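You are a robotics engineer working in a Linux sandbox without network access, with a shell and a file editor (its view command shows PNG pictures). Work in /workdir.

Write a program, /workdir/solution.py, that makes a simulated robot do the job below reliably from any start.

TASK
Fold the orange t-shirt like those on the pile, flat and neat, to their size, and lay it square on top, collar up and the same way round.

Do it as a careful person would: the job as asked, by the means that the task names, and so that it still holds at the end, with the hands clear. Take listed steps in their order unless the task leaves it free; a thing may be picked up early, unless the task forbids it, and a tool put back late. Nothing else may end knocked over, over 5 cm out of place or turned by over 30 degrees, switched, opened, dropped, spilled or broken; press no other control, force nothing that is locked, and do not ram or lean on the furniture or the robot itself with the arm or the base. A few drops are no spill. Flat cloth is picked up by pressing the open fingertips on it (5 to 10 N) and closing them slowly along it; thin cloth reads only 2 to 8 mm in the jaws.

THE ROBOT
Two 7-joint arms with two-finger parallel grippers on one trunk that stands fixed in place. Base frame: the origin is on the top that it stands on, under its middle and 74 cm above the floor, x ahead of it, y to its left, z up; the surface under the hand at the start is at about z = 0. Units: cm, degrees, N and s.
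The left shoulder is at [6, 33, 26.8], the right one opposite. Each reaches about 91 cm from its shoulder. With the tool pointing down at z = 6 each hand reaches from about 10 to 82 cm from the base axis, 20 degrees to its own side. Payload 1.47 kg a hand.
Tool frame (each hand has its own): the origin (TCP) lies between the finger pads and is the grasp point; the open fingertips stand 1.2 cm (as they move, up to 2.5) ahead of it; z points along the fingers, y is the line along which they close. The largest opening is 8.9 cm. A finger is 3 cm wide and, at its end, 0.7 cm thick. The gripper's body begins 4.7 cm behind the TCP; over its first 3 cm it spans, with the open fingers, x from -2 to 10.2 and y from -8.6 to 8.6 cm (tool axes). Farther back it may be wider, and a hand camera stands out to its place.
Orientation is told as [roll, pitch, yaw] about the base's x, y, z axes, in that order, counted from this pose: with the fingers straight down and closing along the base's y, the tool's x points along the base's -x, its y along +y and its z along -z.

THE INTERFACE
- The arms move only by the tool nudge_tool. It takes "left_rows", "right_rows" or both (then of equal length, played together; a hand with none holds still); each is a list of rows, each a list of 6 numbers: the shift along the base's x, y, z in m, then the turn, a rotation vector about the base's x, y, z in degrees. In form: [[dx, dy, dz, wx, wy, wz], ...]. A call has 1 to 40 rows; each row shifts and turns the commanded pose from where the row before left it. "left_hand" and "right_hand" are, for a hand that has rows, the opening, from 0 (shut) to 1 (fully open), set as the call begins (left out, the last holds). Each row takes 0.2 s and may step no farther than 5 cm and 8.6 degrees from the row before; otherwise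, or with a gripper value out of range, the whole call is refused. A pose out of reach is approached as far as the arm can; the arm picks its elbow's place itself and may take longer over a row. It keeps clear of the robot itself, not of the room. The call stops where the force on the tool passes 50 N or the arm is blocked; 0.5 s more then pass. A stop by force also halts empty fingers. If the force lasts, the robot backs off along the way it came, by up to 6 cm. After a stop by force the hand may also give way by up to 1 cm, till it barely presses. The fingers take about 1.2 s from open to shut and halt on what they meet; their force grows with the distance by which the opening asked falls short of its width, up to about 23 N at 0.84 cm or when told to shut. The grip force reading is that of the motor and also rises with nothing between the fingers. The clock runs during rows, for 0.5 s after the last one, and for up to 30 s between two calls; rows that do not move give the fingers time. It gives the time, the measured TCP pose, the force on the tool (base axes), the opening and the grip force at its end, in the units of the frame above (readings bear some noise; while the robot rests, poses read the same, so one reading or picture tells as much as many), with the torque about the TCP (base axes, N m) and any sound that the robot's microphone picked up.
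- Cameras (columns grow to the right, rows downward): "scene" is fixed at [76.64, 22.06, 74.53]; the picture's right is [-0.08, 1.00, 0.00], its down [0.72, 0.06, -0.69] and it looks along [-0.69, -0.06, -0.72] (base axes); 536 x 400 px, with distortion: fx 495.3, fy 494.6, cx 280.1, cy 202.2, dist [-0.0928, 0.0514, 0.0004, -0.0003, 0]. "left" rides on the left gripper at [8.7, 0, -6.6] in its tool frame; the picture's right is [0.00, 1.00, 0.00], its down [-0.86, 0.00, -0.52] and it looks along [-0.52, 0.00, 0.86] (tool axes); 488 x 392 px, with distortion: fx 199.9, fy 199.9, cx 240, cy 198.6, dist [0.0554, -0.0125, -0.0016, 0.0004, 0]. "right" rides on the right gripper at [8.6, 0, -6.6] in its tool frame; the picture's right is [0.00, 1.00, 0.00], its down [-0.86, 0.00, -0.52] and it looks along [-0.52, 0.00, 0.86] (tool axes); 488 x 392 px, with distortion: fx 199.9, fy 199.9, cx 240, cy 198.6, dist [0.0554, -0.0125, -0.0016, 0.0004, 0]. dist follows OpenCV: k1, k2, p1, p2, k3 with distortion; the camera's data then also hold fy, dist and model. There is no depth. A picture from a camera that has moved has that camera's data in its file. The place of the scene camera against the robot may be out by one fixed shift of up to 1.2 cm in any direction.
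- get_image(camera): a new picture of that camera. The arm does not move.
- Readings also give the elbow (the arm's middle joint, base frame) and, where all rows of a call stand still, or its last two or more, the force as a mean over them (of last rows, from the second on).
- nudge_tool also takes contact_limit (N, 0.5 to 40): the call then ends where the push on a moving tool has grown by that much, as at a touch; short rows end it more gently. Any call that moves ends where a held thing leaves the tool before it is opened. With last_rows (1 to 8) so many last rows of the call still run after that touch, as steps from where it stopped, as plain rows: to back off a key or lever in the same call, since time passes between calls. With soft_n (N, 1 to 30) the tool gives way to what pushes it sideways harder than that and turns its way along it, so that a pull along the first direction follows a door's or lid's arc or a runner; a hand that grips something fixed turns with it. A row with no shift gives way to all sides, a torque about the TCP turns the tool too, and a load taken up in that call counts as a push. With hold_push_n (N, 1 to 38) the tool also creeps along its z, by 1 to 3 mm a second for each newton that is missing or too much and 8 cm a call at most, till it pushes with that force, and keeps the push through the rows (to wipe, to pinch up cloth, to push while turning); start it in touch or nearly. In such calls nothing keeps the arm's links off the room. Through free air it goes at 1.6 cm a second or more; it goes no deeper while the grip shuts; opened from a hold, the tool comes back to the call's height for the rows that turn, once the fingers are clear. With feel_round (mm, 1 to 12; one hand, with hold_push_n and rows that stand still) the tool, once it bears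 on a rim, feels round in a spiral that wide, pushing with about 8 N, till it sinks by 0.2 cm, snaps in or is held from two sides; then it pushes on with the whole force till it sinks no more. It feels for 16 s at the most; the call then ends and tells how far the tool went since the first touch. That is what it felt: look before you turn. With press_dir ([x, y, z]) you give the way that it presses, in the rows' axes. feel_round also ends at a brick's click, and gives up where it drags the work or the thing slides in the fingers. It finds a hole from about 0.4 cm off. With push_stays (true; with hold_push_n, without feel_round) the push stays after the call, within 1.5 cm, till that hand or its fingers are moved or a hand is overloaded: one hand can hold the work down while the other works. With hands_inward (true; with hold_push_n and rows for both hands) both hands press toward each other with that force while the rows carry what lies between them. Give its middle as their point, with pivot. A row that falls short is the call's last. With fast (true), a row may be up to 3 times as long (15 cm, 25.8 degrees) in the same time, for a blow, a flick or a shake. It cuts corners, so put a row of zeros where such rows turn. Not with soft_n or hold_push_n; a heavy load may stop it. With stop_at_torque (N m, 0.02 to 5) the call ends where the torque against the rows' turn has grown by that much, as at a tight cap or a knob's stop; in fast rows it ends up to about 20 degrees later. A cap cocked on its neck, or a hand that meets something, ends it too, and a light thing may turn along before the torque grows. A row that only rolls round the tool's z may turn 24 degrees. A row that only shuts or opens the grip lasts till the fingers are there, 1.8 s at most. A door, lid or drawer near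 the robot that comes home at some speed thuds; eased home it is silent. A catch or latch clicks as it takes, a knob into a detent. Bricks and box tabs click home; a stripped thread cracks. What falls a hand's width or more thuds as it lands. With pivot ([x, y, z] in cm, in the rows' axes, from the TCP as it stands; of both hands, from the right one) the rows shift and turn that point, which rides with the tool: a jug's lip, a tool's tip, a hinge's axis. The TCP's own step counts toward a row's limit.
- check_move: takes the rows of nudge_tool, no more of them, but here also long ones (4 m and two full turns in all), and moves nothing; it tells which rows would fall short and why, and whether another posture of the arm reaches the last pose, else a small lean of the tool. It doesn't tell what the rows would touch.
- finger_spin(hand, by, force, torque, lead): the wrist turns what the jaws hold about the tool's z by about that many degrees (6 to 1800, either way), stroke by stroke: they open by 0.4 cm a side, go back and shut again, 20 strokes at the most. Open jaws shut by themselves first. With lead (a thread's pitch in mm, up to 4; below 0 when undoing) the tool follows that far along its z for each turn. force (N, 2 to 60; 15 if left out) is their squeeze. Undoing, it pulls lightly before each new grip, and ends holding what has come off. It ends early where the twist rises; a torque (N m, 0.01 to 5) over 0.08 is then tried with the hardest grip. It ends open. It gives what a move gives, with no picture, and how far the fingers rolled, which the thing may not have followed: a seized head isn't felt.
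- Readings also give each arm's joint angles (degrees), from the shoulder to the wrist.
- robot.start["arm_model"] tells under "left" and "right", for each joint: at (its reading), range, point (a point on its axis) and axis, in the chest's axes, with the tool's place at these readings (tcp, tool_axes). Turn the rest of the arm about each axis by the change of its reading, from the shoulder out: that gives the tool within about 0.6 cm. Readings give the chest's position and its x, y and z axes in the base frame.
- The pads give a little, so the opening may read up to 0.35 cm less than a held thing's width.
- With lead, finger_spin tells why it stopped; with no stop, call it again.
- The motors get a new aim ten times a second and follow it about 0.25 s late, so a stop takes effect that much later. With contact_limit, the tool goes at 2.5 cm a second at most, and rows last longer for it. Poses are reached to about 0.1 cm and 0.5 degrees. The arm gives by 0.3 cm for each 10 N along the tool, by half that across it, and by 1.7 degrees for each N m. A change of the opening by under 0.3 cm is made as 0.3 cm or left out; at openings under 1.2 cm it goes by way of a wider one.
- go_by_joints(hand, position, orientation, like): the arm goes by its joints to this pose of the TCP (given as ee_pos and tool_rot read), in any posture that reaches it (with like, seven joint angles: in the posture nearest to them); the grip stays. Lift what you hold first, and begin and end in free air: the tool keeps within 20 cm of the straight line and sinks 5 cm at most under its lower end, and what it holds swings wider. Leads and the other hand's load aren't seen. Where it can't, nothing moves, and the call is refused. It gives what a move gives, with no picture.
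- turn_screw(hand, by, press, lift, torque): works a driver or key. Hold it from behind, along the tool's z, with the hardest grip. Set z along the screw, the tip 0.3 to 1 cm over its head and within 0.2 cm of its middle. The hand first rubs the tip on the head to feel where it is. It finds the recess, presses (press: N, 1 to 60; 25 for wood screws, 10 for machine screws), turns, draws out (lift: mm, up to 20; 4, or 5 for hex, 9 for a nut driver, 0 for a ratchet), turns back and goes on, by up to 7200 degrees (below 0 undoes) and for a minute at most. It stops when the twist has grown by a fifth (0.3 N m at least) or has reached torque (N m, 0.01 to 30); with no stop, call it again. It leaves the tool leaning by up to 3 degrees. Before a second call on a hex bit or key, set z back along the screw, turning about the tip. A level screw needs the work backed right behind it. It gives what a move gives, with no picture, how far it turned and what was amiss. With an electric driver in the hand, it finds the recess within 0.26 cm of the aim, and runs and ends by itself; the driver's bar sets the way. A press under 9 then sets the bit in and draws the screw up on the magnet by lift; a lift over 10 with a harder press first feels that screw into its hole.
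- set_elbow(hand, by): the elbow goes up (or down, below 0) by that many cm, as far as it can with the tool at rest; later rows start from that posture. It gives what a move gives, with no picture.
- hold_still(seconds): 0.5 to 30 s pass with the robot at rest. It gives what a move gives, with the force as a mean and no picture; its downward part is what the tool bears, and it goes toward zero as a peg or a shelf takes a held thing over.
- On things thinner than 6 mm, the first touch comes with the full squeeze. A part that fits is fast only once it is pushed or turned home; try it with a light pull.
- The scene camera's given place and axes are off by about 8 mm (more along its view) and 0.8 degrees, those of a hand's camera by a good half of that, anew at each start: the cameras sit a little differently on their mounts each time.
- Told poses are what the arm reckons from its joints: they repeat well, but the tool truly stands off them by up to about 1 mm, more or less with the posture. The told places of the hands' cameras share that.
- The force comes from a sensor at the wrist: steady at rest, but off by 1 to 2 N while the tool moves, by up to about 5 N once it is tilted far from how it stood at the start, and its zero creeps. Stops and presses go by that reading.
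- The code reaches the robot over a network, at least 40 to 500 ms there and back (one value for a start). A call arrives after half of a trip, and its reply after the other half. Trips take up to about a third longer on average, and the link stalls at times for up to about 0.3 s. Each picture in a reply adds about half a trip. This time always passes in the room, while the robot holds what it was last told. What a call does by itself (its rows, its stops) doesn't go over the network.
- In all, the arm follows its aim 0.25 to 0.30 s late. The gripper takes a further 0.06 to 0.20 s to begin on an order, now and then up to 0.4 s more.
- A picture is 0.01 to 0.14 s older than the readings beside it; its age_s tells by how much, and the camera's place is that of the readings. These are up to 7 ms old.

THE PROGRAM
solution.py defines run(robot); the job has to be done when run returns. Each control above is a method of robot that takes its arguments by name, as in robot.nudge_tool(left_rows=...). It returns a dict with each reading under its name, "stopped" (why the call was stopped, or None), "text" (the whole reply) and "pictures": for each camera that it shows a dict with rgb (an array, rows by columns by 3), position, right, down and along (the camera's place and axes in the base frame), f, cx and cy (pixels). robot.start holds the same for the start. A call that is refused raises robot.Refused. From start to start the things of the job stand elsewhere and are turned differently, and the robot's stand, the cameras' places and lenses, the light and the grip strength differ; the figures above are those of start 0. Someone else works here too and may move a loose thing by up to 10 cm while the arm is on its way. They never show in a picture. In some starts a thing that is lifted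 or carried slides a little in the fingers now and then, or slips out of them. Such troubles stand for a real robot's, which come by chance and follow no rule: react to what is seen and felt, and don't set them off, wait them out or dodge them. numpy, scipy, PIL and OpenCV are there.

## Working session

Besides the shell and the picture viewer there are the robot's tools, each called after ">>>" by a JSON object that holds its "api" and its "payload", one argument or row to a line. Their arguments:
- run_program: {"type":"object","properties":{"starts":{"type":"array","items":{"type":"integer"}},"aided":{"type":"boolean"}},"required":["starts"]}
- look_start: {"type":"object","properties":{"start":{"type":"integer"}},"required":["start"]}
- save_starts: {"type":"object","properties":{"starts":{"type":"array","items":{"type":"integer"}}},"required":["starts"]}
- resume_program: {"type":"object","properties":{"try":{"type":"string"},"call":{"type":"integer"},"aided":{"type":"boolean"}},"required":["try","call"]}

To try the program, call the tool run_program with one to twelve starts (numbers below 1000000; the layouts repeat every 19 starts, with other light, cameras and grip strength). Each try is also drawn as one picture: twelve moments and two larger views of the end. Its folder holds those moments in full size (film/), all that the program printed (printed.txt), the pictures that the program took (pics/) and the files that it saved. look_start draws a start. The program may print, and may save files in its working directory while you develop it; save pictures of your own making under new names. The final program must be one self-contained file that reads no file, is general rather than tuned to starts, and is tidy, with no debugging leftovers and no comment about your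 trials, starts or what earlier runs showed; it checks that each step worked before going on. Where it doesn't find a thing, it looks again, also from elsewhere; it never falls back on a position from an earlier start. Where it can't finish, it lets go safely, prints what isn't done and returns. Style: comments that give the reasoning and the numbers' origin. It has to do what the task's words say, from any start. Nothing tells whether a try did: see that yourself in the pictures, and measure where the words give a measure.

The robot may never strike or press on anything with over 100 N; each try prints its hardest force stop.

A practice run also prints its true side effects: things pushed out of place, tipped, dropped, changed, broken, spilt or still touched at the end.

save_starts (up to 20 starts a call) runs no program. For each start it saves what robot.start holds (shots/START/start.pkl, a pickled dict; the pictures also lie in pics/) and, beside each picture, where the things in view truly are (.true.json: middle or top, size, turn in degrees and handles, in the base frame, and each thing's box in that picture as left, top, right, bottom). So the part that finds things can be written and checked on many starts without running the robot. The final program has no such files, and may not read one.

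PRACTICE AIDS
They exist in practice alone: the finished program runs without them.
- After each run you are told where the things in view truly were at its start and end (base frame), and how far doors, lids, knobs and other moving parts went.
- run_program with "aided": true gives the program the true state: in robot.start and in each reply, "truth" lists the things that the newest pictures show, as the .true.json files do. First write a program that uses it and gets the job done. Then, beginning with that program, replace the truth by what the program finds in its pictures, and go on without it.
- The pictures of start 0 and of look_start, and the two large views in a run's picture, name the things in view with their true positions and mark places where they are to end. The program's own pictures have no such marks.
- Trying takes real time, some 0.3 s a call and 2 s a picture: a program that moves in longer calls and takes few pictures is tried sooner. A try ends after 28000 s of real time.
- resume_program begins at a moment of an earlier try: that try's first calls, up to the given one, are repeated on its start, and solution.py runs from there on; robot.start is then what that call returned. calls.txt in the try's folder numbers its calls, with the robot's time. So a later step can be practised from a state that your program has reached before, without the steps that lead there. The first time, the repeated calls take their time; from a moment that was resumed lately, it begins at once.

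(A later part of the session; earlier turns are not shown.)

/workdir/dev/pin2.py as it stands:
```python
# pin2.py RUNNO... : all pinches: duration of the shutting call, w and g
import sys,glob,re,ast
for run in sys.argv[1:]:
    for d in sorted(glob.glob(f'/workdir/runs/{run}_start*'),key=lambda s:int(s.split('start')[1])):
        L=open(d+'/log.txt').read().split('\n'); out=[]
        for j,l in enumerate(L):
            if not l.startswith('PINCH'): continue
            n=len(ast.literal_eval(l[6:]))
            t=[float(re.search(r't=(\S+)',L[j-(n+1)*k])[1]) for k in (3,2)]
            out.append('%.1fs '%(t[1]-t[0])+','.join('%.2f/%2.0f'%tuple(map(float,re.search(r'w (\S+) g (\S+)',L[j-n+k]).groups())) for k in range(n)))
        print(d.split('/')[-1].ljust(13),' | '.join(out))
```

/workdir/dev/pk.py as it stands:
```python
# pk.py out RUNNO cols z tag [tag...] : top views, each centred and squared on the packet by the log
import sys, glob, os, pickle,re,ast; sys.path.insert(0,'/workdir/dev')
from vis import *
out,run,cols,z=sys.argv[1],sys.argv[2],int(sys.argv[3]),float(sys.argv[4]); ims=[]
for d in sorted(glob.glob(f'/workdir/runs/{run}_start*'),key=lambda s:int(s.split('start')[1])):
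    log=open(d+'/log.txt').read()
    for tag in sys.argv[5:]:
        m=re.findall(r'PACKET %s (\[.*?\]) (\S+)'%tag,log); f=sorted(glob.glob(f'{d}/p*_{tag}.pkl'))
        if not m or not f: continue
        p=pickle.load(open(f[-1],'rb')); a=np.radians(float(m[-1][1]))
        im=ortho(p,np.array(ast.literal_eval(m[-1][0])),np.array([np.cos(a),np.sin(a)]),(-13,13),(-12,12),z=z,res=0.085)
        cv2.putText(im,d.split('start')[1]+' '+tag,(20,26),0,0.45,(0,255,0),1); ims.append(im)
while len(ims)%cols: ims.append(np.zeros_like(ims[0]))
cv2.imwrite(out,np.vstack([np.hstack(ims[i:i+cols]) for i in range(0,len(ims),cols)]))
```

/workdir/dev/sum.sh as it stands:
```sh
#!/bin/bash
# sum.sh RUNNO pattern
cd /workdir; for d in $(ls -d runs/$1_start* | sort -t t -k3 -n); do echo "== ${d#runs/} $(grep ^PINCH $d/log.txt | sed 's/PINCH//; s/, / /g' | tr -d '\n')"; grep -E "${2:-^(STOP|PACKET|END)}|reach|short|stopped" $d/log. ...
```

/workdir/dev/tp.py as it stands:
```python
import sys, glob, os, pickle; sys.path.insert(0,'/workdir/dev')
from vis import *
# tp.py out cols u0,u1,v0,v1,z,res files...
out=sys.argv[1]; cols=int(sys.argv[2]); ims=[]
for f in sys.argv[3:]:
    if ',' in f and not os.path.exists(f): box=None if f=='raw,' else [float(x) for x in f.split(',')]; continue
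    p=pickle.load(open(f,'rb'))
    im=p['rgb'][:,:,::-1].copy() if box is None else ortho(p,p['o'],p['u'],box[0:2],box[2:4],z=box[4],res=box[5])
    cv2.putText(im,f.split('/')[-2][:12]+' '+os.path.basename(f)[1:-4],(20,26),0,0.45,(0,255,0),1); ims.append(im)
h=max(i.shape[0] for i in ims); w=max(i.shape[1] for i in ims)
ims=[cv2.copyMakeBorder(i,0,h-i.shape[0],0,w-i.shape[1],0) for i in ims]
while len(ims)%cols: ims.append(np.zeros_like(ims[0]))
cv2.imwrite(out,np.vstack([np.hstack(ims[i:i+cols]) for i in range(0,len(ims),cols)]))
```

>>> {"api": "run_program", "payload": {
  "starts": [142,146,135,147,143,145,141,151,149,144,138,134],
  "aided": true
}}

```text
start 142: the program ran to its end; ended at 281 s after 160 calls; force stops 0; side effects: none; picture: runs/026_start142/film.png
truly, at the start (base frame, cm): orange t-shirt middle [32.3, 13.1, 0.2], its own corners (two of the hem, then the upper outer ends) [[57.6, 10.2, 0.2], [37.1, -11.9, 0.3], [9.2, 3.1, 0.3], [40.6, 36.8, 0.3]], the middle of its top edge [19.1, 25.3, 0.2], 100% lying open; folded orange t-shirt middle [64.7, 41.3, 5.1], turned 57.0 degrees; folded orange t-shirt middle [64.1, 41.5, 3.0], turned 58.0 degrees
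truly, at the end (base frame, cm): orange t-shirt middle [65.7, 42.1, 7.7], its own corners (two of the hem, then the upper outer ends) [[56.0, 43.8, 6.5], [64.9, 47.8, 6.5], [68.8, 40.7, 7.7], [66.1, 46.8, 8.0]], the middle of its top edge [58.3, 50.9, 4.5], 28% lying open; folded orange t-shirt middle [64.7, 41.3, 5.1], turned 57.0 degrees; folded orange t-shirt middle [64.1, 41.5, 3.0], turned 58.0 degrees; folded orange t-shirt middle [64.3, 40.7, 1.0], turned 56.0 degrees
Trouble: a pinch did not take all plies of the fold.
Not done: the shirt is on the pile, but its print is 5.1 cm off that of the pile.

start 146: the program ran to its end; ended at 271 s after 162 calls; force stops 0; side effects: none; picture: runs/026_start146/film.png
truly, at the start (base frame, cm): orange t-shirt middle [28.4, 13.6, 0.2], its own corners (two of the hem, then the upper outer ends) [[53.6, 10.2, 0.2], [32.7, -11.5, 0.3], [5.2, 4.0, 0.3], [37.1, 37.2, 0.3]], the middle of its top edge [15.5, 26.1, 0.2], 100% lying open; folded orange t-shirt middle [59.8, 35.0, 5.1], turned 77.0 degrees; folded orange t-shirt middle [59.7, 35.5, 3.0], turned 78.0 degrees; folded orange t-shirt middle [60.1, 34.7, 1.0], turned 75.0 degrees; hard hat middle [43.1, 84.2, 7.0], turned 125.0 degrees
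truly, at the end (base frame, cm): orange t-shirt middle [59.0, 35.1, 7.4], its own corners (two of the hem, then the upper outer ends) [[51.5, 32.2, 6.3], [57.3, 40.7, 6.6], [58.1, 31.8, 8.1], [53.7, 39.1, 7.6]], the middle of its top edge [48.6, 38.0, 3.5], 29% lying open; folded orange t-shirt middle [59.8, 35.0, 5.1], turned 77.0 degrees; folded orange t-shirt middle [59.7, 35.5, 3.0], turned 78.0 degrees; folded orange t-shirt middle [60.1, 34.7, 1.0], turned 75.0 degrees
Trouble: a pinch did not take all plies of the fold.
Not done: the shirt is on the pile, but it stands 2.7 cm out over the pile and its print is 4.7 cm off that of the pile.

start 135: the program ran to its end; ended at 283 s after 160 calls; force stops 0; side effects: none; picture: runs/026_start135/film.png
truly, at the start (base frame, cm): orange t-shirt middle [30.4, 15.2, 0.2], its own corners (two of the hem, then the upper outer ends) [[55.8, 13.8, 0.2], [36.6, -9.4, 0.3], [7.9, 3.9, 0.3], [37.2, 39.4, 0.3]], the middle of its top edge [16.5, 26.7, 0.2], 100% lying open; folded orange t-shirt middle [63.5, 45.1, 5.1], turned 43.0 degrees; folded orange t-shirt middle [63.2, 45.7, 3.0], turned 44.0 degrees; folded orange t-shirt middle [63.2, 44.8, 1.0], turned 42.0 degrees; hard hat middle [46.6, 87.7, 7.0], turned 125.0 degrees
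truly, at the end (base frame, cm): orange t-shirt middle [64.6, 44.5, 7.6], its own corners (two of the hem, then the upper outer ends) [[55.9, 47.2, 7.4], [62.5, 53.8, 6.6], [59.5, 43.6, 8.4], [65.7, 48.6, 7.4]], the middle of its top edge [56.3, 51.7, 6.2], 29% lying open; folded orange t-shirt middle [63.5, 45.1, 5.1], turned 43.0 degrees; folded orange t-shirt middle [63.2, 45.7, 3.0], turned 44.0 degrees; folded orange t-shirt middle [63.2, 44.8, 1.0], turned 42.0 degrees
Trouble: a pinch did not take all plies of the fold.
The shirt lies folded on the pile.

start 147: the program ran to its end; ended at 259 s after 160 calls; force stops 0; side effects: none; picture: runs/026_start147/film.png
truly, at the start (base frame, cm): orange t-shirt middle [31.1, 13.8, 0.2], its own corners (two of the hem, then the upper outer ends) [[56.3, 10.4, 0.2], [35.3, -11.2, 0.3], [7.8, 4.4, 0.3], [39.9, 37.4, 0.3]], the middle of its top edge [18.2, 26.4, 0.2], 100% lying open; folded orange t-shirt middle [64.6, 44.4, 5.1], turned 56.0 degrees; folded orange t-shirt middle [64.0, 44.6, 3.0], turned 57.0 degrees; folded orange t-shirt middle [64.2, 43.9, 1.0], turned 54.0 degrees
truly, at the end (base frame, cm): orange t-shirt middle [66.8, 42.6, 7.5], its own corners (two of the hem, then the upper outer ends) [[56.9, 45.5, 6.9], [61.5, 52.1, 7.0], [65.0, 38.4, 7.0], [69.3, 44.8, 7.3]], the middle of its top edge [58.5, 48.5, 6.9], 25% lying open; folded orange t-shirt middle [64.6, 44.4, 5.1], turned 56.0 degrees; folded orange t-shirt middle [64.0, 44.6, 3.0], turned 57.0 degrees; folded orange t-shirt middle [64.2, 43.9, 1.0], turned 54.0 degrees
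Trouble: a pinch did not take all plies of the fold.
The shirt lies folded on the pile.

start 143: the program ran to its end; ended at 252 s after 162 calls; force stops 0; side effects: none; picture: runs/026_start143/film.png
truly, at the start (base frame, cm): orange t-shirt middle [33.6, 15.4, 0.2], its own corners (two of the hem, then the upper outer ends) [[59.0, 13.8, 0.2], [39.5, -9.3, 0.3], [11.0, 4.3, 0.3], [40.7, 39.6, 0.3]], the middle of its top edge [19.8, 27.0, 0.2], 100% lying open; folded orange t-shirt middle [63.7, 42.5, 5.1], turned 26.0 degrees; folded orange t-shirt middle [63.8, 43.0, 3.0], turned 27.0 degrees
truly, at the end (base frame, cm): orange t-shirt middle [64.3, 41.8, 7.5], its own corners (two of the hem, then the upper outer ends) [[57.4, 49.4, 6.7], [65.1, 51.9, 6.8], [59.8, 41.0, 7.2], [67.1, 45.5, 7.7]], the middle of its top edge [60.0, 51.2, 6.5], 28% lying open; folded orange t-shirt middle [63.7, 42.5, 5.1], turned 26.0 degrees; folded orange t-shirt middle [63.8, 43.0, 3.0], turned 27.0 degrees; folded orange t-shirt middle [63.6, 42.1, 1.0], turned 25.0 degrees
Trouble: a pinch did not take all plies of the fold.
The shirt lies folded on the pile.

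start 145: the program ran to its end; ended at 314 s after 194 calls; force stops 0; side effects: none; picture: runs/026_start145/film.png
truly, at the start (base frame, cm): orange t-shirt middle [33.0, 12.6, 0.2], its own corners (two of the hem, then the upper outer ends) [[58.2, 8.6, 0.2], [36.7, -12.5, 0.3], [9.5, 3.7, 0.3], [42.3, 36.0, 0.3]], the middle of its top edge [20.4, 25.5, 0.2], 100% lying open; folded orange t-shirt middle [65.0, 47.5, 5.1], turned 55.0 degrees; folded orange t-shirt middle [64.4, 47.7, 3.0], turned 57.0 degrees; folded orange t-shirt middle [64.5, 46.9, 1.0], turned 54.0 degrees
truly, at the end (base frame, cm): orange t-shirt middle [63.7, 47.6, 7.4], its own corners (two of the hem, then the upper outer ends) [[57.7, 47.2, 6.6], [67.1, 59.9, 5.9], [63.1, 45.9, 7.2], [60.0, 51.5, 7.6]], the middle of its top edge [52.2, 50.3, 2.6], 32% lying open; folded orange t-shirt middle [65.0, 47.5, 5.1], turned 55.0 degrees; folded orange t-shirt middle [64.4, 47.7, 3.0], turned 57.0 degrees; folded orange t-shirt middle [64.5, 46.9, 1.0], turned 54.0 degrees
Trouble: a pinch did not take all plies of the fold.
Trouble: a pinch did not take all plies of the fold.
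Trouble: a pinch did not take all plies of the fold.
Not done: the shirt is on the pile, but it stands 3.0 cm out over the pile and its print is 5.7 cm off that of the pile.

start 141: the program ran to its end; ended at 316 s after 194 calls; force stops 0; side effects: none; picture: runs/026_start141/film.png
truly, at the start (base frame, cm): orange t-shirt middle [34.3, 15.1, 0.2], its own corners (two of the hem, then the upper outer ends) [[59.2, 10.4, 0.2], [37.2, -10.1, 0.3], [10.5, 6.8, 0.3], [44.2, 38.2, 0.3]], the middle of its top edge [22.0, 28.3, 0.2], 100% lying open; folded orange t-shirt middle [65.7, 46.2, 5.1], turned 35.0 degrees; folded orange t-shirt middle [65.5, 46.8, 3.0], turned 37.0 degrees; folded orange t-shirt middle [65.5, 45.9, 1.0], turned 34.0 degrees
truly, at the end (base frame, cm): orange t-shirt middle [66.2, 46.9, 7.6], its own corners (two of the hem, then the upper outer ends) [[59.9, 52.2, 6.5], [68.0, 54.3, 6.5], [64.4, 45.5, 8.0], [67.5, 51.1, 7.5]], the middle of its top edge [59.9, 56.1, 4.1], 29% lying open; folded orange t-shirt middle [65.7, 46.2, 5.1], turned 35.0 degrees; folded orange t-shirt middle [65.5, 46.8, 3.0], turned 37.0 degrees; folded orange t-shirt middle [65.5, 45.9, 1.0], turned 34.0 degrees
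Trouble: a pinch did not take all plies of the fold.
Trouble: a pinch did not take all plies of the fold.
Trouble: a pinch did not take all plies of the fold.
Not done: the shirt is on the pile, but its print is 4.3 cm off that of the pile.

start 151: the program ran to its end; ended at 254 s after 162 calls; force stops 0; side effects: none; picture: runs/026_start151/film.png
truly, at the start (base frame, cm): orange t-shirt middle [30.6, 14.5, 0.2], its own corners (two of the hem, then the upper outer ends) [[55.9, 11.7, 0.2], [35.5, -10.5, 0.3], [7.6, 4.4, 0.3], [38.7, 38.3, 0.3]], the middle of its top edge [17.4, 26.7, 0.2], 100% lying open; folded orange t-shirt middle [64.7, 46.8, 5.1], turned 38.0 degrees; folded orange t-shirt middle [64.6, 47.4, 3.0], turned 39.0 degrees; folded orange t-shirt middle [64.5, 46.5, 1.0], turned 36.0 degrees
truly, at the end (base frame, cm): orange t-shirt middle [65.6, 46.1, 7.7], its own corners (two of the hem, then the upper outer ends) [[57.2, 50.8, 7.1], [64.3, 54.7, 7.5], [60.3, 46.3, 8.0], [67.6, 50.6, 7.8]], the middle of its top edge [60.2, 54.9, 6.3], 28% lying open; folded orange t-shirt middle [64.7, 46.8, 5.1], turned 38.0 degrees; folded orange t-shirt middle [64.6, 47.4, 3.0], turned 39.0 degrees; folded orange t-shirt middle [64.5, 46.5, 1.0], turned 36.0 degrees
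Trouble: a pinch did not take all plies of the fold.
The shirt lies folded on the pile.

start 149: the program ran to its end; ended at 273 s after 160 calls; force stops 0; side effects: none; picture: runs/026_start149/film.png
truly, at the start (base frame, cm): orange t-shirt middle [34.7, 16.0, 0.2], its own corners (two of the hem, then the upper outer ends) [[59.4, 10.1, 0.2], [36.4, -9.4, 0.3], [10.6, 8.9, 0.3], [45.7, 38.6, 0.3]], the middle of its top edge [23.1, 29.8, 0.2], 100% lying open; folded orange t-shirt middle [63.7, 44.5, 5.1], turned 62.0 degrees; folded orange t-shirt middle [63.1, 44.6, 3.0], turned 63.0 degrees; folded orange t-shirt middle [63.4, 43.9, 1.0], turned 60.0 degrees; hard hat middle [46.6, 87.7, 7.0], turned 125.0 degrees
truly, at the end (base frame, cm): orange t-shirt middle [64.7, 44.0, 7.3], its own corners (two of the hem, then the upper outer ends) [[54.3, 43.0, 6.6], [59.2, 52.7, 6.6], [60.2, 41.3, 7.0], [64.0, 49.2, 7.7]], the middle of its top edge [55.7, 49.1, 6.3], 29% lying open; folded orange t-shirt middle [63.7, 44.5, 5.1], turned 62.0 degrees; folded orange t-shirt middle [63.1, 44.6, 3.0], turned 63.0 degrees; folded orange t-shirt middle [63.4, 43.9, 1.0], turned 60.0 degrees
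Trouble: a pinch did not take all plies of the fold.
The shirt lies folded on the pile.

start 144: the program ran to its end; ended at 285 s after 161 calls; force stops 0; side effects: none; picture: runs/026_start144/film.png
truly, at the start (base frame, cm): orange t-shirt middle [30.8, 15.2, 0.2], its own corners (two of the hem, then the upper outer ends) [[56.1, 12.8, 0.2], [36.1, -9.6, 0.3], [7.9, 4.8, 0.3], [38.6, 39.2, 0.3]], the middle of its top edge [17.4, 27.2, 0.2], 100% lying open; folded orange t-shirt middle [64.2, 40.9, 5.1], turned 18.0 degrees; folded orange t-shirt middle [64.6, 41.2, 3.0], turned 19.0 degrees; folded orange t-shirt middle [64.3, 40.5, 1.0], turned 16.0 degrees
truly, at the end (base frame, cm): orange t-shirt middle [64.8, 38.8, 7.5], its own corners (two of the hem, then the upper outer ends) [[58.2, 46.5, 6.7], [66.3, 48.1, 6.9], [61.3, 38.3, 7.0], [66.9, 40.0, 7.1]], the middle of its top edge [61.9, 49.0, 6.3], 27% lying open; folded orange t-shirt middle [64.2, 40.9, 5.1], turned 18.0 degrees; folded orange t-shirt middle [64.6, 41.2, 3.0], turned 19.0 degrees; folded orange t-shirt middle [64.3, 40.5, 1.0], turned 16.0 degrees
Trouble: a pinch did not take all plies of the fold.
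The shirt lies folded on the pile.

start 138: the program ran to its end; ended at 249 s after 161 calls; force stops 0; side effects: none; picture: runs/026_start138/film.png
truly, at the start (base frame, cm): orange t-shirt middle [33.1, 20.1, 0.2], its own corners (two of the hem, then the upper outer ends) [[58.2, 16.2, 0.2], [36.9, -5.1, 0.3], [9.7, 11.0, 0.3], [42.3, 43.5, 0.3]], the middle of its top edge [20.4, 32.8, 0.2], 100% lying open; folded orange t-shirt middle [61.9, 43.8, 5.1], turned 17.0 degrees; folded orange t-shirt middle [62.2, 44.1, 3.0], turned 18.0 degrees; folded orange t-shirt middle [61.9, 43.3, 1.0], turned 16.0 degrees
truly, at the end (base frame, cm): orange t-shirt middle [62.2, 42.3, 7.5], its own corners (two of the hem, then the upper outer ends) [[55.7, 50.5, 6.6], [63.3, 52.7, 6.8], [58.1, 42.0, 7.0], [64.9, 44.2, 7.3]], the middle of its top edge [58.6, 52.1, 7.8], 26% lying open; folded orange t-shirt middle [61.9, 43.8, 5.1], turned 17.0 degrees; folded orange t-shirt middle [62.2, 44.1, 3.0], turned 18.0 degrees; folded orange t-shirt middle [61.9, 43.3, 1.0], turned 16.0 degrees
Trouble: a pinch did not take all plies of the fold.
The shirt lies folded on the pile.

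start 134: the program ran to its end; ended at 361 s after 177 calls; force stops 0; side effects: none; picture: runs/026_start134/film.png
truly, at the start (base frame, cm): orange t-shirt middle [30.2, 14.2, 0.2], its own corners (two of the hem, then the upper outer ends) [[55.7, 13.8, 0.2], [37.4, -10.2, 0.3], [8.2, 2.1, 0.3], [36.2, 38.7, 0.3]], the middle of its top edge [15.9, 25.2, 0.2], 100% lying open; folded orange t-shirt middle [66.7, 46.0, 5.1], turned 20.0 degrees; folded orange t-shirt middle [67.0, 46.4, 3.0], turned 21.0 degrees; folded orange t-shirt middle [66.7, 45.6, 1.0], turned 18.0 degrees
truly, at the end (base frame, cm): orange t-shirt middle [67.3, 44.3, 7.4], its own corners (two of the hem, then the upper outer ends) [[60.7, 51.4, 6.8], [68.4, 52.7, 7.1], [62.9, 43.7, 7.1], [70.4, 46.4, 7.7]], the middle of its top edge [63.7, 54.7, 6.3], 27% lying open; folded orange t-shirt middle [66.7, 46.0, 5.1], turned 20.0 degrees; folded orange t-shirt middle [67.0, 46.4, 3.0], turned 21.0 degrees; folded orange t-shirt middle [66.7, 45.6, 1.0], turned 18.0 degrees
Trouble: a pinch did not take all plies of the fold.
Trouble: a pinch did not take all plies of the fold.
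The shirt lies folded on the pile.
```

```bash
cd /workdir; python dev/pin2.py 026 | cut -c1-14,65-; dev/sum.sh 026 '^(VAR|END|PACKET top[34])' | cut -c1-120 | grep -v '^==' | awk '{printf "%s\n",$0}' | sed 's/PACKET //' | head -90; python dev/pk.py tmp/a.png 026 6 1.2 top3 top4;  python dev/tp.py tmp/b.png 6 -13,13,-13,13,7.5,0.1 runs/026_start*/*_end.pkl
```

```text
026_start134   0.36/28,0.29/28 | 6.2s 0.67/ 9,0.72/23 | 2.7s 0.72/20,0.77/27 | 2.6s 0.89/28,0.84/28 | 3.0s 0.43/28
026_start135   0.37/28,0.33/28 | 2.1s 0.37/28,0.55/28 | 2.0s 0.67/28,0.55/28 | 2.1s 0.55/28
026_start138   0.36/28,0.36/28 | 1.8s 0.64/28,0.56/28 | 1.9s 0.68/28,0.64/28 | 1.8s 0.52/28
026_start141   0.40/23,0.36/23 | 2.1s 0.88/23,0.76/16 | 2.5s 0.80/23,0.76/15 | 2.3s 0.80/24,0.76/18 | 2.6s 0.84/23,0.84/23 | 2.4s 0.40/24
026_start142   0.37/28,0.39/28 | 2.8s 0.76/22,0.71/16 | 2.5s 0.69/28,0.71/24 | 6.0s 0.71/ 7
026_start143   0.36/20,0.40/20 | 2.2s 0.80/20,0.72/12 | 2.2s 0.80/20,0.88/21 | 1.9s 0.48/20
026_start144   0.35/28,0.40/28 | 2.6s 0.61/19,0.83/27 | 2.3s 0.80/28,0.80/28 | 2.6s 0.45/27
026_start145   0.33/28,0.33/28 | 2.5s 0.69/22,0.81/27 | 2.2s 0.69/18,0.72/16 | 2.3s 0.72/20,0.84/27 | 2.1s 0.39/28,0.72/25 | 2.9s 0.45/28
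026_start146   0.39/26,0.28/26 | 2.6s 0.56/26,0.67/16 | 2.4s 0.64/21,0.92/26 | 2.2s 0.48/26
026_start147   0.30/28,0.34/28 | 2.3s 0.80/26,0.80/18 | 2.6s 0.99/27,0.84/28 | 1.9s 0.61/28
026_start149   0.35/23,0.31/22 | 1.8s 0.31/23,0.70/23 | 2.0s 0.59/23,0.70/22 | 1.9s 0.43/23
026_start151   0.33/29,0.37/28 | 1.8s 0.30/28,0.67/28 | 1.8s 0.59/28,0.59/28 | 2.0s 0.48/28
VAR 1 {'zp': 10.5}
top3 [23.97, 18.85] 143.85 size 17.42 19.67 fill 0.91 print [-0.38, 0.05] 0.0
top4 [24.39, 18.53] 143.84 size 17.61 18.57 fill 0.9 print [-0.31, 0.15] 0.0
top4 [24.36, 18.23] 146.01 size 18.07 18.09 fill 0.86 print [-0.3, 0.44] 0.0
top4 [37.76, 26.58] 134.31 size 17.99 19.69 fill 0.87 print [0.72, 0.48] 27.040000915527344
END overhang [0.32, 0.32] shift [2.09, -0.83] height 3.0
VAR 2 {'zp': 9, 'regrip': 1}
top3 [24.65, 19.71] 142.11 size 18.65 19.49 fill 0.92 print [-0.4, 0.04] 0.0
top4 [25.74, 19.31] 142.25 size 18.47 19.44 fill 0.92 print [-0.34, -0.06] 0.0
top4 [42.79, 23.11] 142.57 size 18.61 21.44 fill 0.9 print [0.64, 0.44] 26.3799991607666
END overhang [0.64, -0.09] shift [1.3, -0.68] height 3.6
VAR 5 {'zp': 10.5, 'regrip': 1}
top3 [26.93, 25.62] 135.52 size 18.18 20.03 fill 0.93 print [-0.34, 0.06] 0.0
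top4 [27.9, 24.7] 135.49 size 18.27 19.67 fill 0.93 print [-0.25, 0.02] 0.0
top4 [40.98, 22.52] 138.59 size 17.89 20.44 fill 0.91 print [1.58, 0.55] 29.969999313354492
END overhang [0.33, -0.03] shift [0.38, -0.55] height 3.04
VAR 8 {'zp': 9, 'pitch': 30, 'regrip': 1}
top3 [28.96, 21.37] 132.49 size 17.95 19.64 fill 0.93 print [-0.3, 0.02] 0.0
top4 [29.95, 20.89] 130.04 size 18.23 18.6 fill 0.92 print [-0.13, 0.12] 0.0
top4 [30.61, 20.18] 126.71 size 18.65 18.98 fill 0.89 print [-0.01, 0.36] 0.0
top4 [31.15, 19.49] 122.28 size 19.06 18.65 fill 0.88 print [-0.09, 0.47] 0.0
top4 [42.53, 23.18] 95.3 size 20.76 16.4 fill 0.73 print [-0.12, 1.23] 11.449999809265137
END overhang [1.48, 0.78] shift [4.32, -0.52] height 3.98
VAR 9 {'zp': 9}
top3 [26.7, 18.44] 138.31 size 17.94 19.03 fill 0.95 print [-0.12, 0.01] 0.0
top4 [27.33, 18.06] 136.83 size 18.37 18.64 fill 0.9 print [-0.05, 0.21] 0.0
top4 [40.86, 20.67] 121.38 size 19.93 16.53 fill 0.74 print [-1.47, -0.52] 11.149999618530273
END overhang [1.49, 0.99] shift [5.12, 0.79] height 3.24
VAR 10 {'zp': 9, 'pitch': 30}
top3 [27.3, 20.63] 141.24 size 17.89 19.68 fill 0.94 print [-0.18, 0.05] 0.0
top4 [28.16, 20.17] 139.19 size 17.92 18.56 fill 0.93 print [-0.11, 0.14] 0.0
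top4 [40.02, 21.45] 120.9 size 18.09 19.94 fill 0.88 print [1.63, 0.39] 29.260000228881836
END overhang [0.92, 0.91] shift [0.92, -0.57] height 2.54
VAR 11 {'zp': 10.5}
top3 [24.88, 20.26] 140.66 size 17.7 19.27 fill 0.95 print [-0.16, -0.0] 0.0
top4 [25.37, 19.65] 141.44 size 17.89 18.3 fill 0.92 print [-0.08, 0.1] 0.0
top4 [37.68, 23.8] 136.77 size 18.26 18.34 fill 0.86 print [0.55, 0.17] 17.290000915527344
END overhang [0.52, 0.44] shift [1.39, -0.7] height 2.74
VAR 12 {'zp': 9, 'pitch': 30}
top3 [27.41, 17.94] 136.81 size 17.98 19.68 fill 0.91 print [-0.33, 0.15] 0.0
top4 [27.9, 17.56] 137.6 size 18.16 18.22 fill 0.91 print [-0.19, 0.09] 0.0
top4 [28.28, 17.67] 132.98 size 18.15 18.35 fill 0.89 print [-0.13, 0.03] 0.0
top4 [27.77, 17.59] 128.8 size 19.04 18.5 fill 0.83 print [-7.46, 4.39] 0.029999999329447746
top4 [42.07, 19.32] 95.33 size 19.79 21.04 fill 0.76 print [-0.51, 0.95] 18.34000015258789
END overhang [3.01, 2.12] shift [5.67, -3.59] height 2.51
VAR 13 {'zp': 9}
top3 [21.92, 19.63] 137.46 size 17.86 20.02 fill 0.93 print [-0.32, 0.17] 0.0
[96] t=168.0 real=1381 {'right_rows': 5, 'right_hand': 8.9}  right hand out of reach, approached as far as the arm can: 
top4 [22.93, 19.18] 134.47 size 17.7 19.32 fill 0.92 print [-0.1, 0.13] 0.0
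top4 [34.49, 14.97] 127.92 size 19.6 18.16 fill 0.8 print [-1.5, -1.09] 18.809999465942383
END overhang [2.73, 0.31] shift [4.72, -1.3] height 2.74
VAR 14 {'zp': 9}
top3 [24.38, 19.91] 136.86 size 17.93 20.32 fill 0.89 print [-0.72, -0.0] 0.0
top4 [24.92, 19.71] 134.74 size 17.91 19.39 fill 0.86 print [-0.67, -0.03] 0.0
top4 [40.64, 23.62] 135.27 size 18.2 17.73 fill 0.85 print [1.67, 0.25] 23.360000610351562
END overhang [0.73, 0.27] shift [0.46, -0.65] height 3.03
VAR 16 {'zp': 10.5}
top3 [29.5, 21.36] 131.58 size 18.27 19.35 fill 0.94 print [-0.3, 0.04] 0.0
top4 [30.43, 20.7] 132.14 size 18.26 19.39 fill 0.92 print [-0.31, -0.07] 0.0
top4 [45.95, 19.37] 133.99 size 18.31 21.03 fill 0.9 print [0.99, 0.16] 30.610000610351562
END overhang [0.94, 0.73] shift [0.91, -0.0] height 2.34
VAR 18 {'zp': 9, 'pitch': 30}
top3 [24.81, 19.37] 138.96 size 18.13 19.67 fill 0.95 print [-0.27, 0.0] 0.0
top4 [25.91, 18.72] 140.41 size 18.39 19.59 fill 0.91 print [-0.32, -0.03] 0.0
top4 [43.72, 22.34] 144.22 size 18.48 21.81 fill 0.89 print [0.41, 0.2] 27.540000915527344
END overhang [0.88, 0.57] shift [1.24, 0.37] height 3.36
```

View /workdir/tmp/a.png

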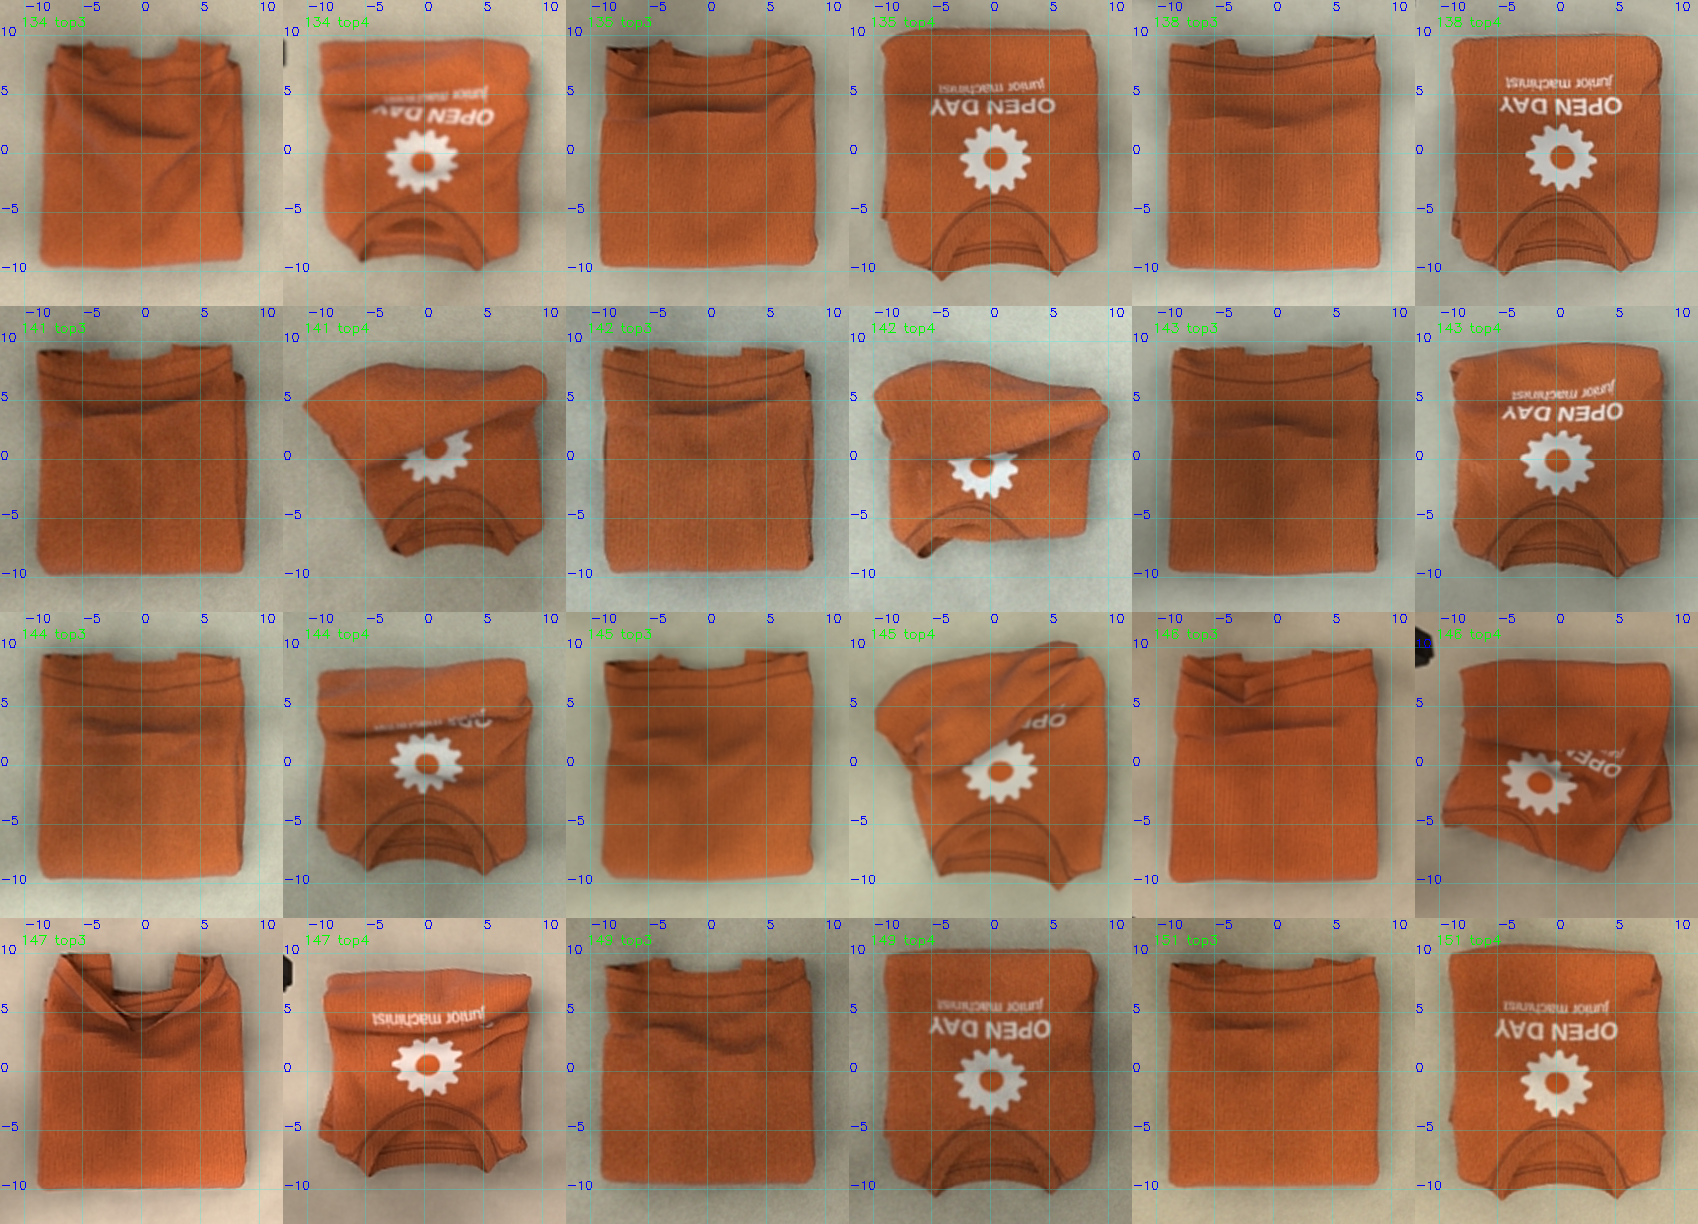

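View /workdir/tmp/b.png

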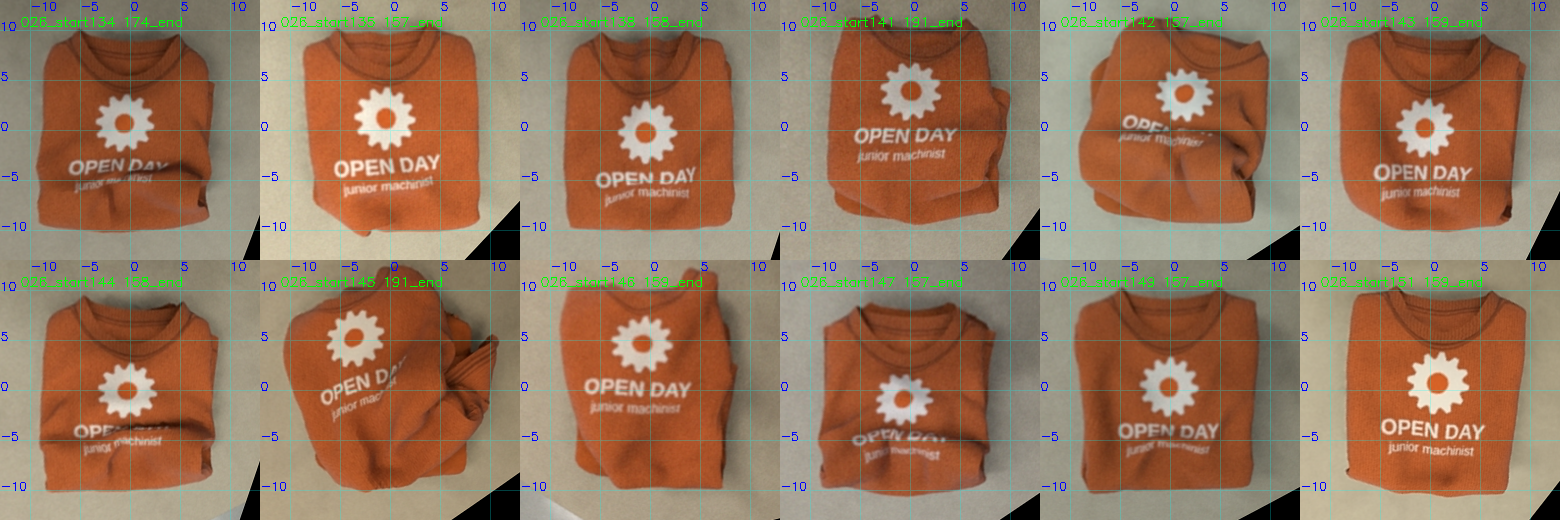

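```bash
cd /workdir; cat dev/vis.py | head -40; grep -n -A28 'def turn_over' runs/022_start1/solution.py; grep -n 'HALF_SPAN =' runs/022_start1/solution.py; grep -n -A32 'def fold_in_half' runs/022_start1/solution.py; grep -n -A16 'def take_corners' runs/022_start1/solution.py;  grep -n -A22 'def pinch' runs/022_start1/solution.py
```

```text
import json, numpy as np, cv2
def load(f):
    p=json.load(open(f[:-4]+'.json')); p={k:(np.array(v,float) if isinstance(v,list) else v) for k,v in p.items()}
    p['rgb']=cv2.imread(f)[:,:,::-1].copy(); return p
def project(pic,P):
    if 'mount' in pic:
        from scipy.spatial.transform import Rotation
        A=np.array([pic[k] for k in ('right','down','along')],float).T; m=pic['mount']; B=A@Rotation.from_rotvec(m[3:],degrees=True).as_matrix()
        pic=dict(pic,position=np.array(pic['position'])+A@m[:3],right=B[:,0],down=B[:,1],along=B[:,2])
    d=P-pic['position']; z=d@pic['along']; zz=np.maximum(z,1e-3); x=d@pic['right']/zz; y=d@pic['down']/zz
    k1,k2,p1,p2,k3=pic['dist']; r2=x*x+y*y; s=1+k1*r2+k2*r2**2+k3*r2**3
    xd=x*s+2*p1*x*y+p2*(r2+2*x*x); yd=y*s+p1*(r2+2*y*y)+2*p2*x*y
    uv=np.stack([pic['f']*xd+pic['cx'],pic['fy']*yd+pic['cy']],-1); uv[(z<1)|(r2>3)]=-99
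    return uv
def ortho(pic,o,u,ur,vr,z=0.3,res=0.1,grid=True):
    """rows: u decreasing; cols: v increasing"""
    u=np.array([u[0],u[1],0.]); u/=np.linalg.norm(u); v=np.array([u[1],-u[0],0]); 
    U,V=np.meshgrid(np.arange(ur[1],ur[0],-res),np.arange(vr[0],vr[1],res),indexing='ij')
    P=np.array([o[0],o[1],z])+U[...,None]*u+V[...,None]*v
    uv=project(pic,P).astype(np.float32)
    im=cv2.remap(pic['rgb'][:,:,::-1],uv[...,0],uv[...,1],cv2.INTER_CUBIC)
    if grid:
        g=im.copy()
        for a in range(int(np.ceil(ur[0]/5))*5,int(ur[1])+1,5):
            r=int(round((ur[1]-a)/res)); cv2.line(g,(0,r),(g.shape[1],r),(255,255,0),1); cv2.putText(im,str(a),(0,r),0,0.4,(255,0,0),1);cv2.putText(g,str(a),(0,r),0,0.4,(255,0,0),1)
        for a in range(int(np.ceil(vr[0]/5))*5,int(vr[1])+1,5):
            c=int(round((a-vr[0])/res)); cv2.line(g,(c,0),(c,g.shape[0]),(255,255,0),1); cv2.putText(im,str(a),(c,10),0,0.4,(255,0,0),1);cv2.putText(g,str(a),(c,10),0,0.4,(255,0,0),1)
        im=cv2.addWeighted(im,0.75,g,0.25,0)
    return im
646:    def turn_over(self, packet):
647-        """Hangs the packet from the corners of its fold and lays it down on its other face."""
648-        frame, opening, length = packet.frame, 3.6, packet.length
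649-        spots = {}
650-        for hand, side in zip(HANDS, (1, -1)):
651-            v = side * (packet.edge(side, 2 - length / 2, 6 - length / 2) - V.get('fin', 2.3))
652-            spots[hand] = np.array([packet.fold_at(v) + opening / 2 - 0.5, v])
653-        toes = self.take_corners(frame, spots, packet.outline, opening, 8, 2.6)
654-        middle = (spots["left"] + spots["right"]) / 2
655-        held = frame.moved(*middle)
656-        room = self.shirt.frame.local(self.pile.frame.origin)[1]
657-        goal = Frame(self.shirt.frame.at(23, min(room - 30, 14)), frame.angle - V.get('fturn', 0))
658-        apex = length + V.get('apex', -6)
659-        if V.get('apex', -6) > 0:
660-            stations = [(held, 3.5), (held.moved(-2, 0), 12), (held.moved(-5, 0), apex),
661-                        (goal.moved(-22, 0), apex), (goal.moved(-17, 0), length - 2),
662-                        (goal.moved(-9, 0), 12), (goal.moved(-3, 0), 5.5), (goal, 2.8)]
663-        else:
664-            stations = [(held, 3.5), (held.moved(-6, 0), 7), (goal.moved(-33, 0), min(11, apex - 2)), (goal.moved(-29, 0), apex - 1),
665-                        (goal.moved(-22, 0), apex), (goal.moved(-15, 0), apex), (goal.moved(-9, 0), min(apex, 13)), (goal.moved(-3, 0), 6), (goal, 2.8)]
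666-        ways = {hand: [corner_pose(hand, f, spots[hand] - middle, z, toes[hand] * (z < 5 and f is not goal)) for f, z in stations]
667-                for hand in HANDS}
668-        if V.get('film'):  # DEV
669-            for k in range(1, len(stations)): self.arms.move({hand: way[k - (k == 1):k + 1] for hand, way in ways.items()}, step=2.0); self.shoot('left', 'flip')  # DEV
670-        else: self.arms.move(ways, step=V.get('fstep', 2.0))
671-        self.release(HANDS, goal.u * 0.3)
672-        self.part_hands(goal)
673-        return goal.at(-length / 2, 0), goal.angle + 180
674-
620:    def fold_in_half(self, length):
621-        """Lays the hem on the shoulders, so that `length` is left from the fold to the collar."""
622-        shirt, opening = self.shirt, V.get('hw', 2.8)
623-        frame = shirt.frame
624-        spots = {hand: shirt.hem_corner(side) + [opening / 2 - 0.4, -V.get('hin', 1.8) * side]
625-                 for hand, side in zip(HANDS, (1, -1))}
626-        note('HALF', spots['left'], spots['right'])  # DEV
627-        toes = self.take_corners(frame, spots, shirt.outline, opening, 6, 1.2)
628-        pull, lean = V.get('pull', 0), V.get('lean', 40)
629-        pulled = {hand: corner_pose(hand, frame, spots[hand] + [0, np.sign(spots[hand][1]) * V.get('spread', 0.4)], 1.5, toes[hand]) for hand in HANDS}
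630-        self.arms.move({hand: [pulled[hand]] for hand in HANDS}, step=2)
631-        ways = {}
632-        for hand, (u, v) in spots.items():
633-            line = shirt.length - length - pull - V.get('hdrag', 1.9)
634-            end = corner_pose(hand, frame, (2 * line - (u - pull), v + np.sign(v) * V.get('spread', 0.4)), V.get('hz', 3.3), -toes[hand], lean)
635-            ways[hand] = arc(pulled[hand], end, V.get('hh', 0.75) * (line - u + pull), count=20)
636-        self.arms.move(ways)
637-        self.release(HANDS, frame.u * 0.5)
638-        self.part_hands(frame)
639-        return frame.at(shirt.length - pull - 1 - length / 2, 0)
640-
641-    def look_at_packet(self, xy, angle, tag=''):
642-        p = Packet(self.look(xy, 0.8, 32, -135, tag), angle)
643-        note('PACKET', tag, p.frame.origin, p.frame.angle, 'size', p.width, p.length, 'fill', p.outline.area / p.width / p.length, 'print', p.frame.local(p.outline.white_print()[0]), p.outline.white_print()[1])  # DEV
644-        return p
645-
646-    def turn_over(self, packet):
647-        """Hangs the packet from the corners of its fold and lays it down on its other face."""
648-        frame, opening, length = packet.frame, 3.6, packet.length
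649-        spots = {}
650-        for hand, side in zip(HANDS, (1, -1)):
651-            v = side * (packet.edge(side, 2 - length / 2, 6 - length / 2) - V.get('fin', 2.3))
652-            spots[hand] = np.array([packet.fold_at(v) + opening / 2 - 0.5, v])
593:    def take_corners(self, frame, spots, outline, opening, force, clear):
594-        """Pinches an edge that lies across frame.u at its two corners, and returns the toes.
595-
596-        The hands stand back to back, since a camera would touch the other hand. The right wrist
597-        may not turn that far; the jaws then toe in toward the corner's diagonal.
598-        """
599-        toe = frame.angle - 90 - right_yaw(frame.angle - 90, frame.at(*spots["right"]))
600-        toes = {"left": toe * V.get('ltoe', 0), "right": -toe}
601-        grips = {hand: pose(frame.at(*spots[hand]), 0, frame.angle + BACK_TO_BACK[hand] + toes[hand])
602-                 for hand in HANDS}
603-        if V.get('same'):
604-            for hand in HANDS:
605-                spots[hand][1] = np.sign(spots[hand][1]) * max(abs(spots[hand][1]), 7.3)
606-            grips = {hand: corner_pose(hand, frame, spots[hand], 0, apart=6) for hand in HANDS}
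607-        self.arms.move({"right": [at_height(grips["right"], 14)]}, opening)
608-        self.arms.move({"left": [pose(frame.at(*spots["left"] + [0, 8]), 11, grips["left"][3])]}, opening)
609-        self.pinch(grips, outline, opening, force, clear)
534:    def pinch(self, grips, outline, opening, force, clear):
535-        """Pinches the cloth at the given poses; `clear` is a height just over the cloth."""
536-        hands = list(grips)
537-        self.arms.move({hand: [at_height(p, clear + 2)] for hand, p in grips.items()}, opening)
538-        for hand in hands:
539-            there = self.shoot(hand, 'hover').outline_near(grips[hand][:2], outline.z, 30)
540-            note('share', hand, there and there.share_on(outline, grips[hand][:2]))  # DEV
541-            if there is None or there.share_on(outline, grips[hand][:2]) < 0.4:
542-                raise Trouble("the shirt no longer lies where it was seen")
543-        self.arms.move({hand: [at_height(p, clear)] for hand, p in grips.items()})
544-        # The press closes in at 1.6 cm a second or more, and a row takes 0.2 s.
545-        self.arms.stay(hands, 3 + int(np.ceil(2.4 * clear)), hold_push_n=force)
546-        self.arms.stay(hands, 2, 0.0, hold_push_n=force)
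547-        self.arms.stay(hands, 1)
548-        note('PINCH', [self.arms.width(h) for h in hands])  # DEV
549-        # One ply, doubled, reads 0.15 cm; empty jaws read 0.
550-        if min(self.arms.width(hand) for hand in hands) < 0.09:
551-            raise Trouble("a pinch caught no cloth")
552-
553-    def release(self, hands, onward):
554-        """Opens wide, so that the pinched ridge springs flat, and leaves on the way it points."""
555-        self.arms.stay(hands, 1, 5.0)
556-        ways = {}
```

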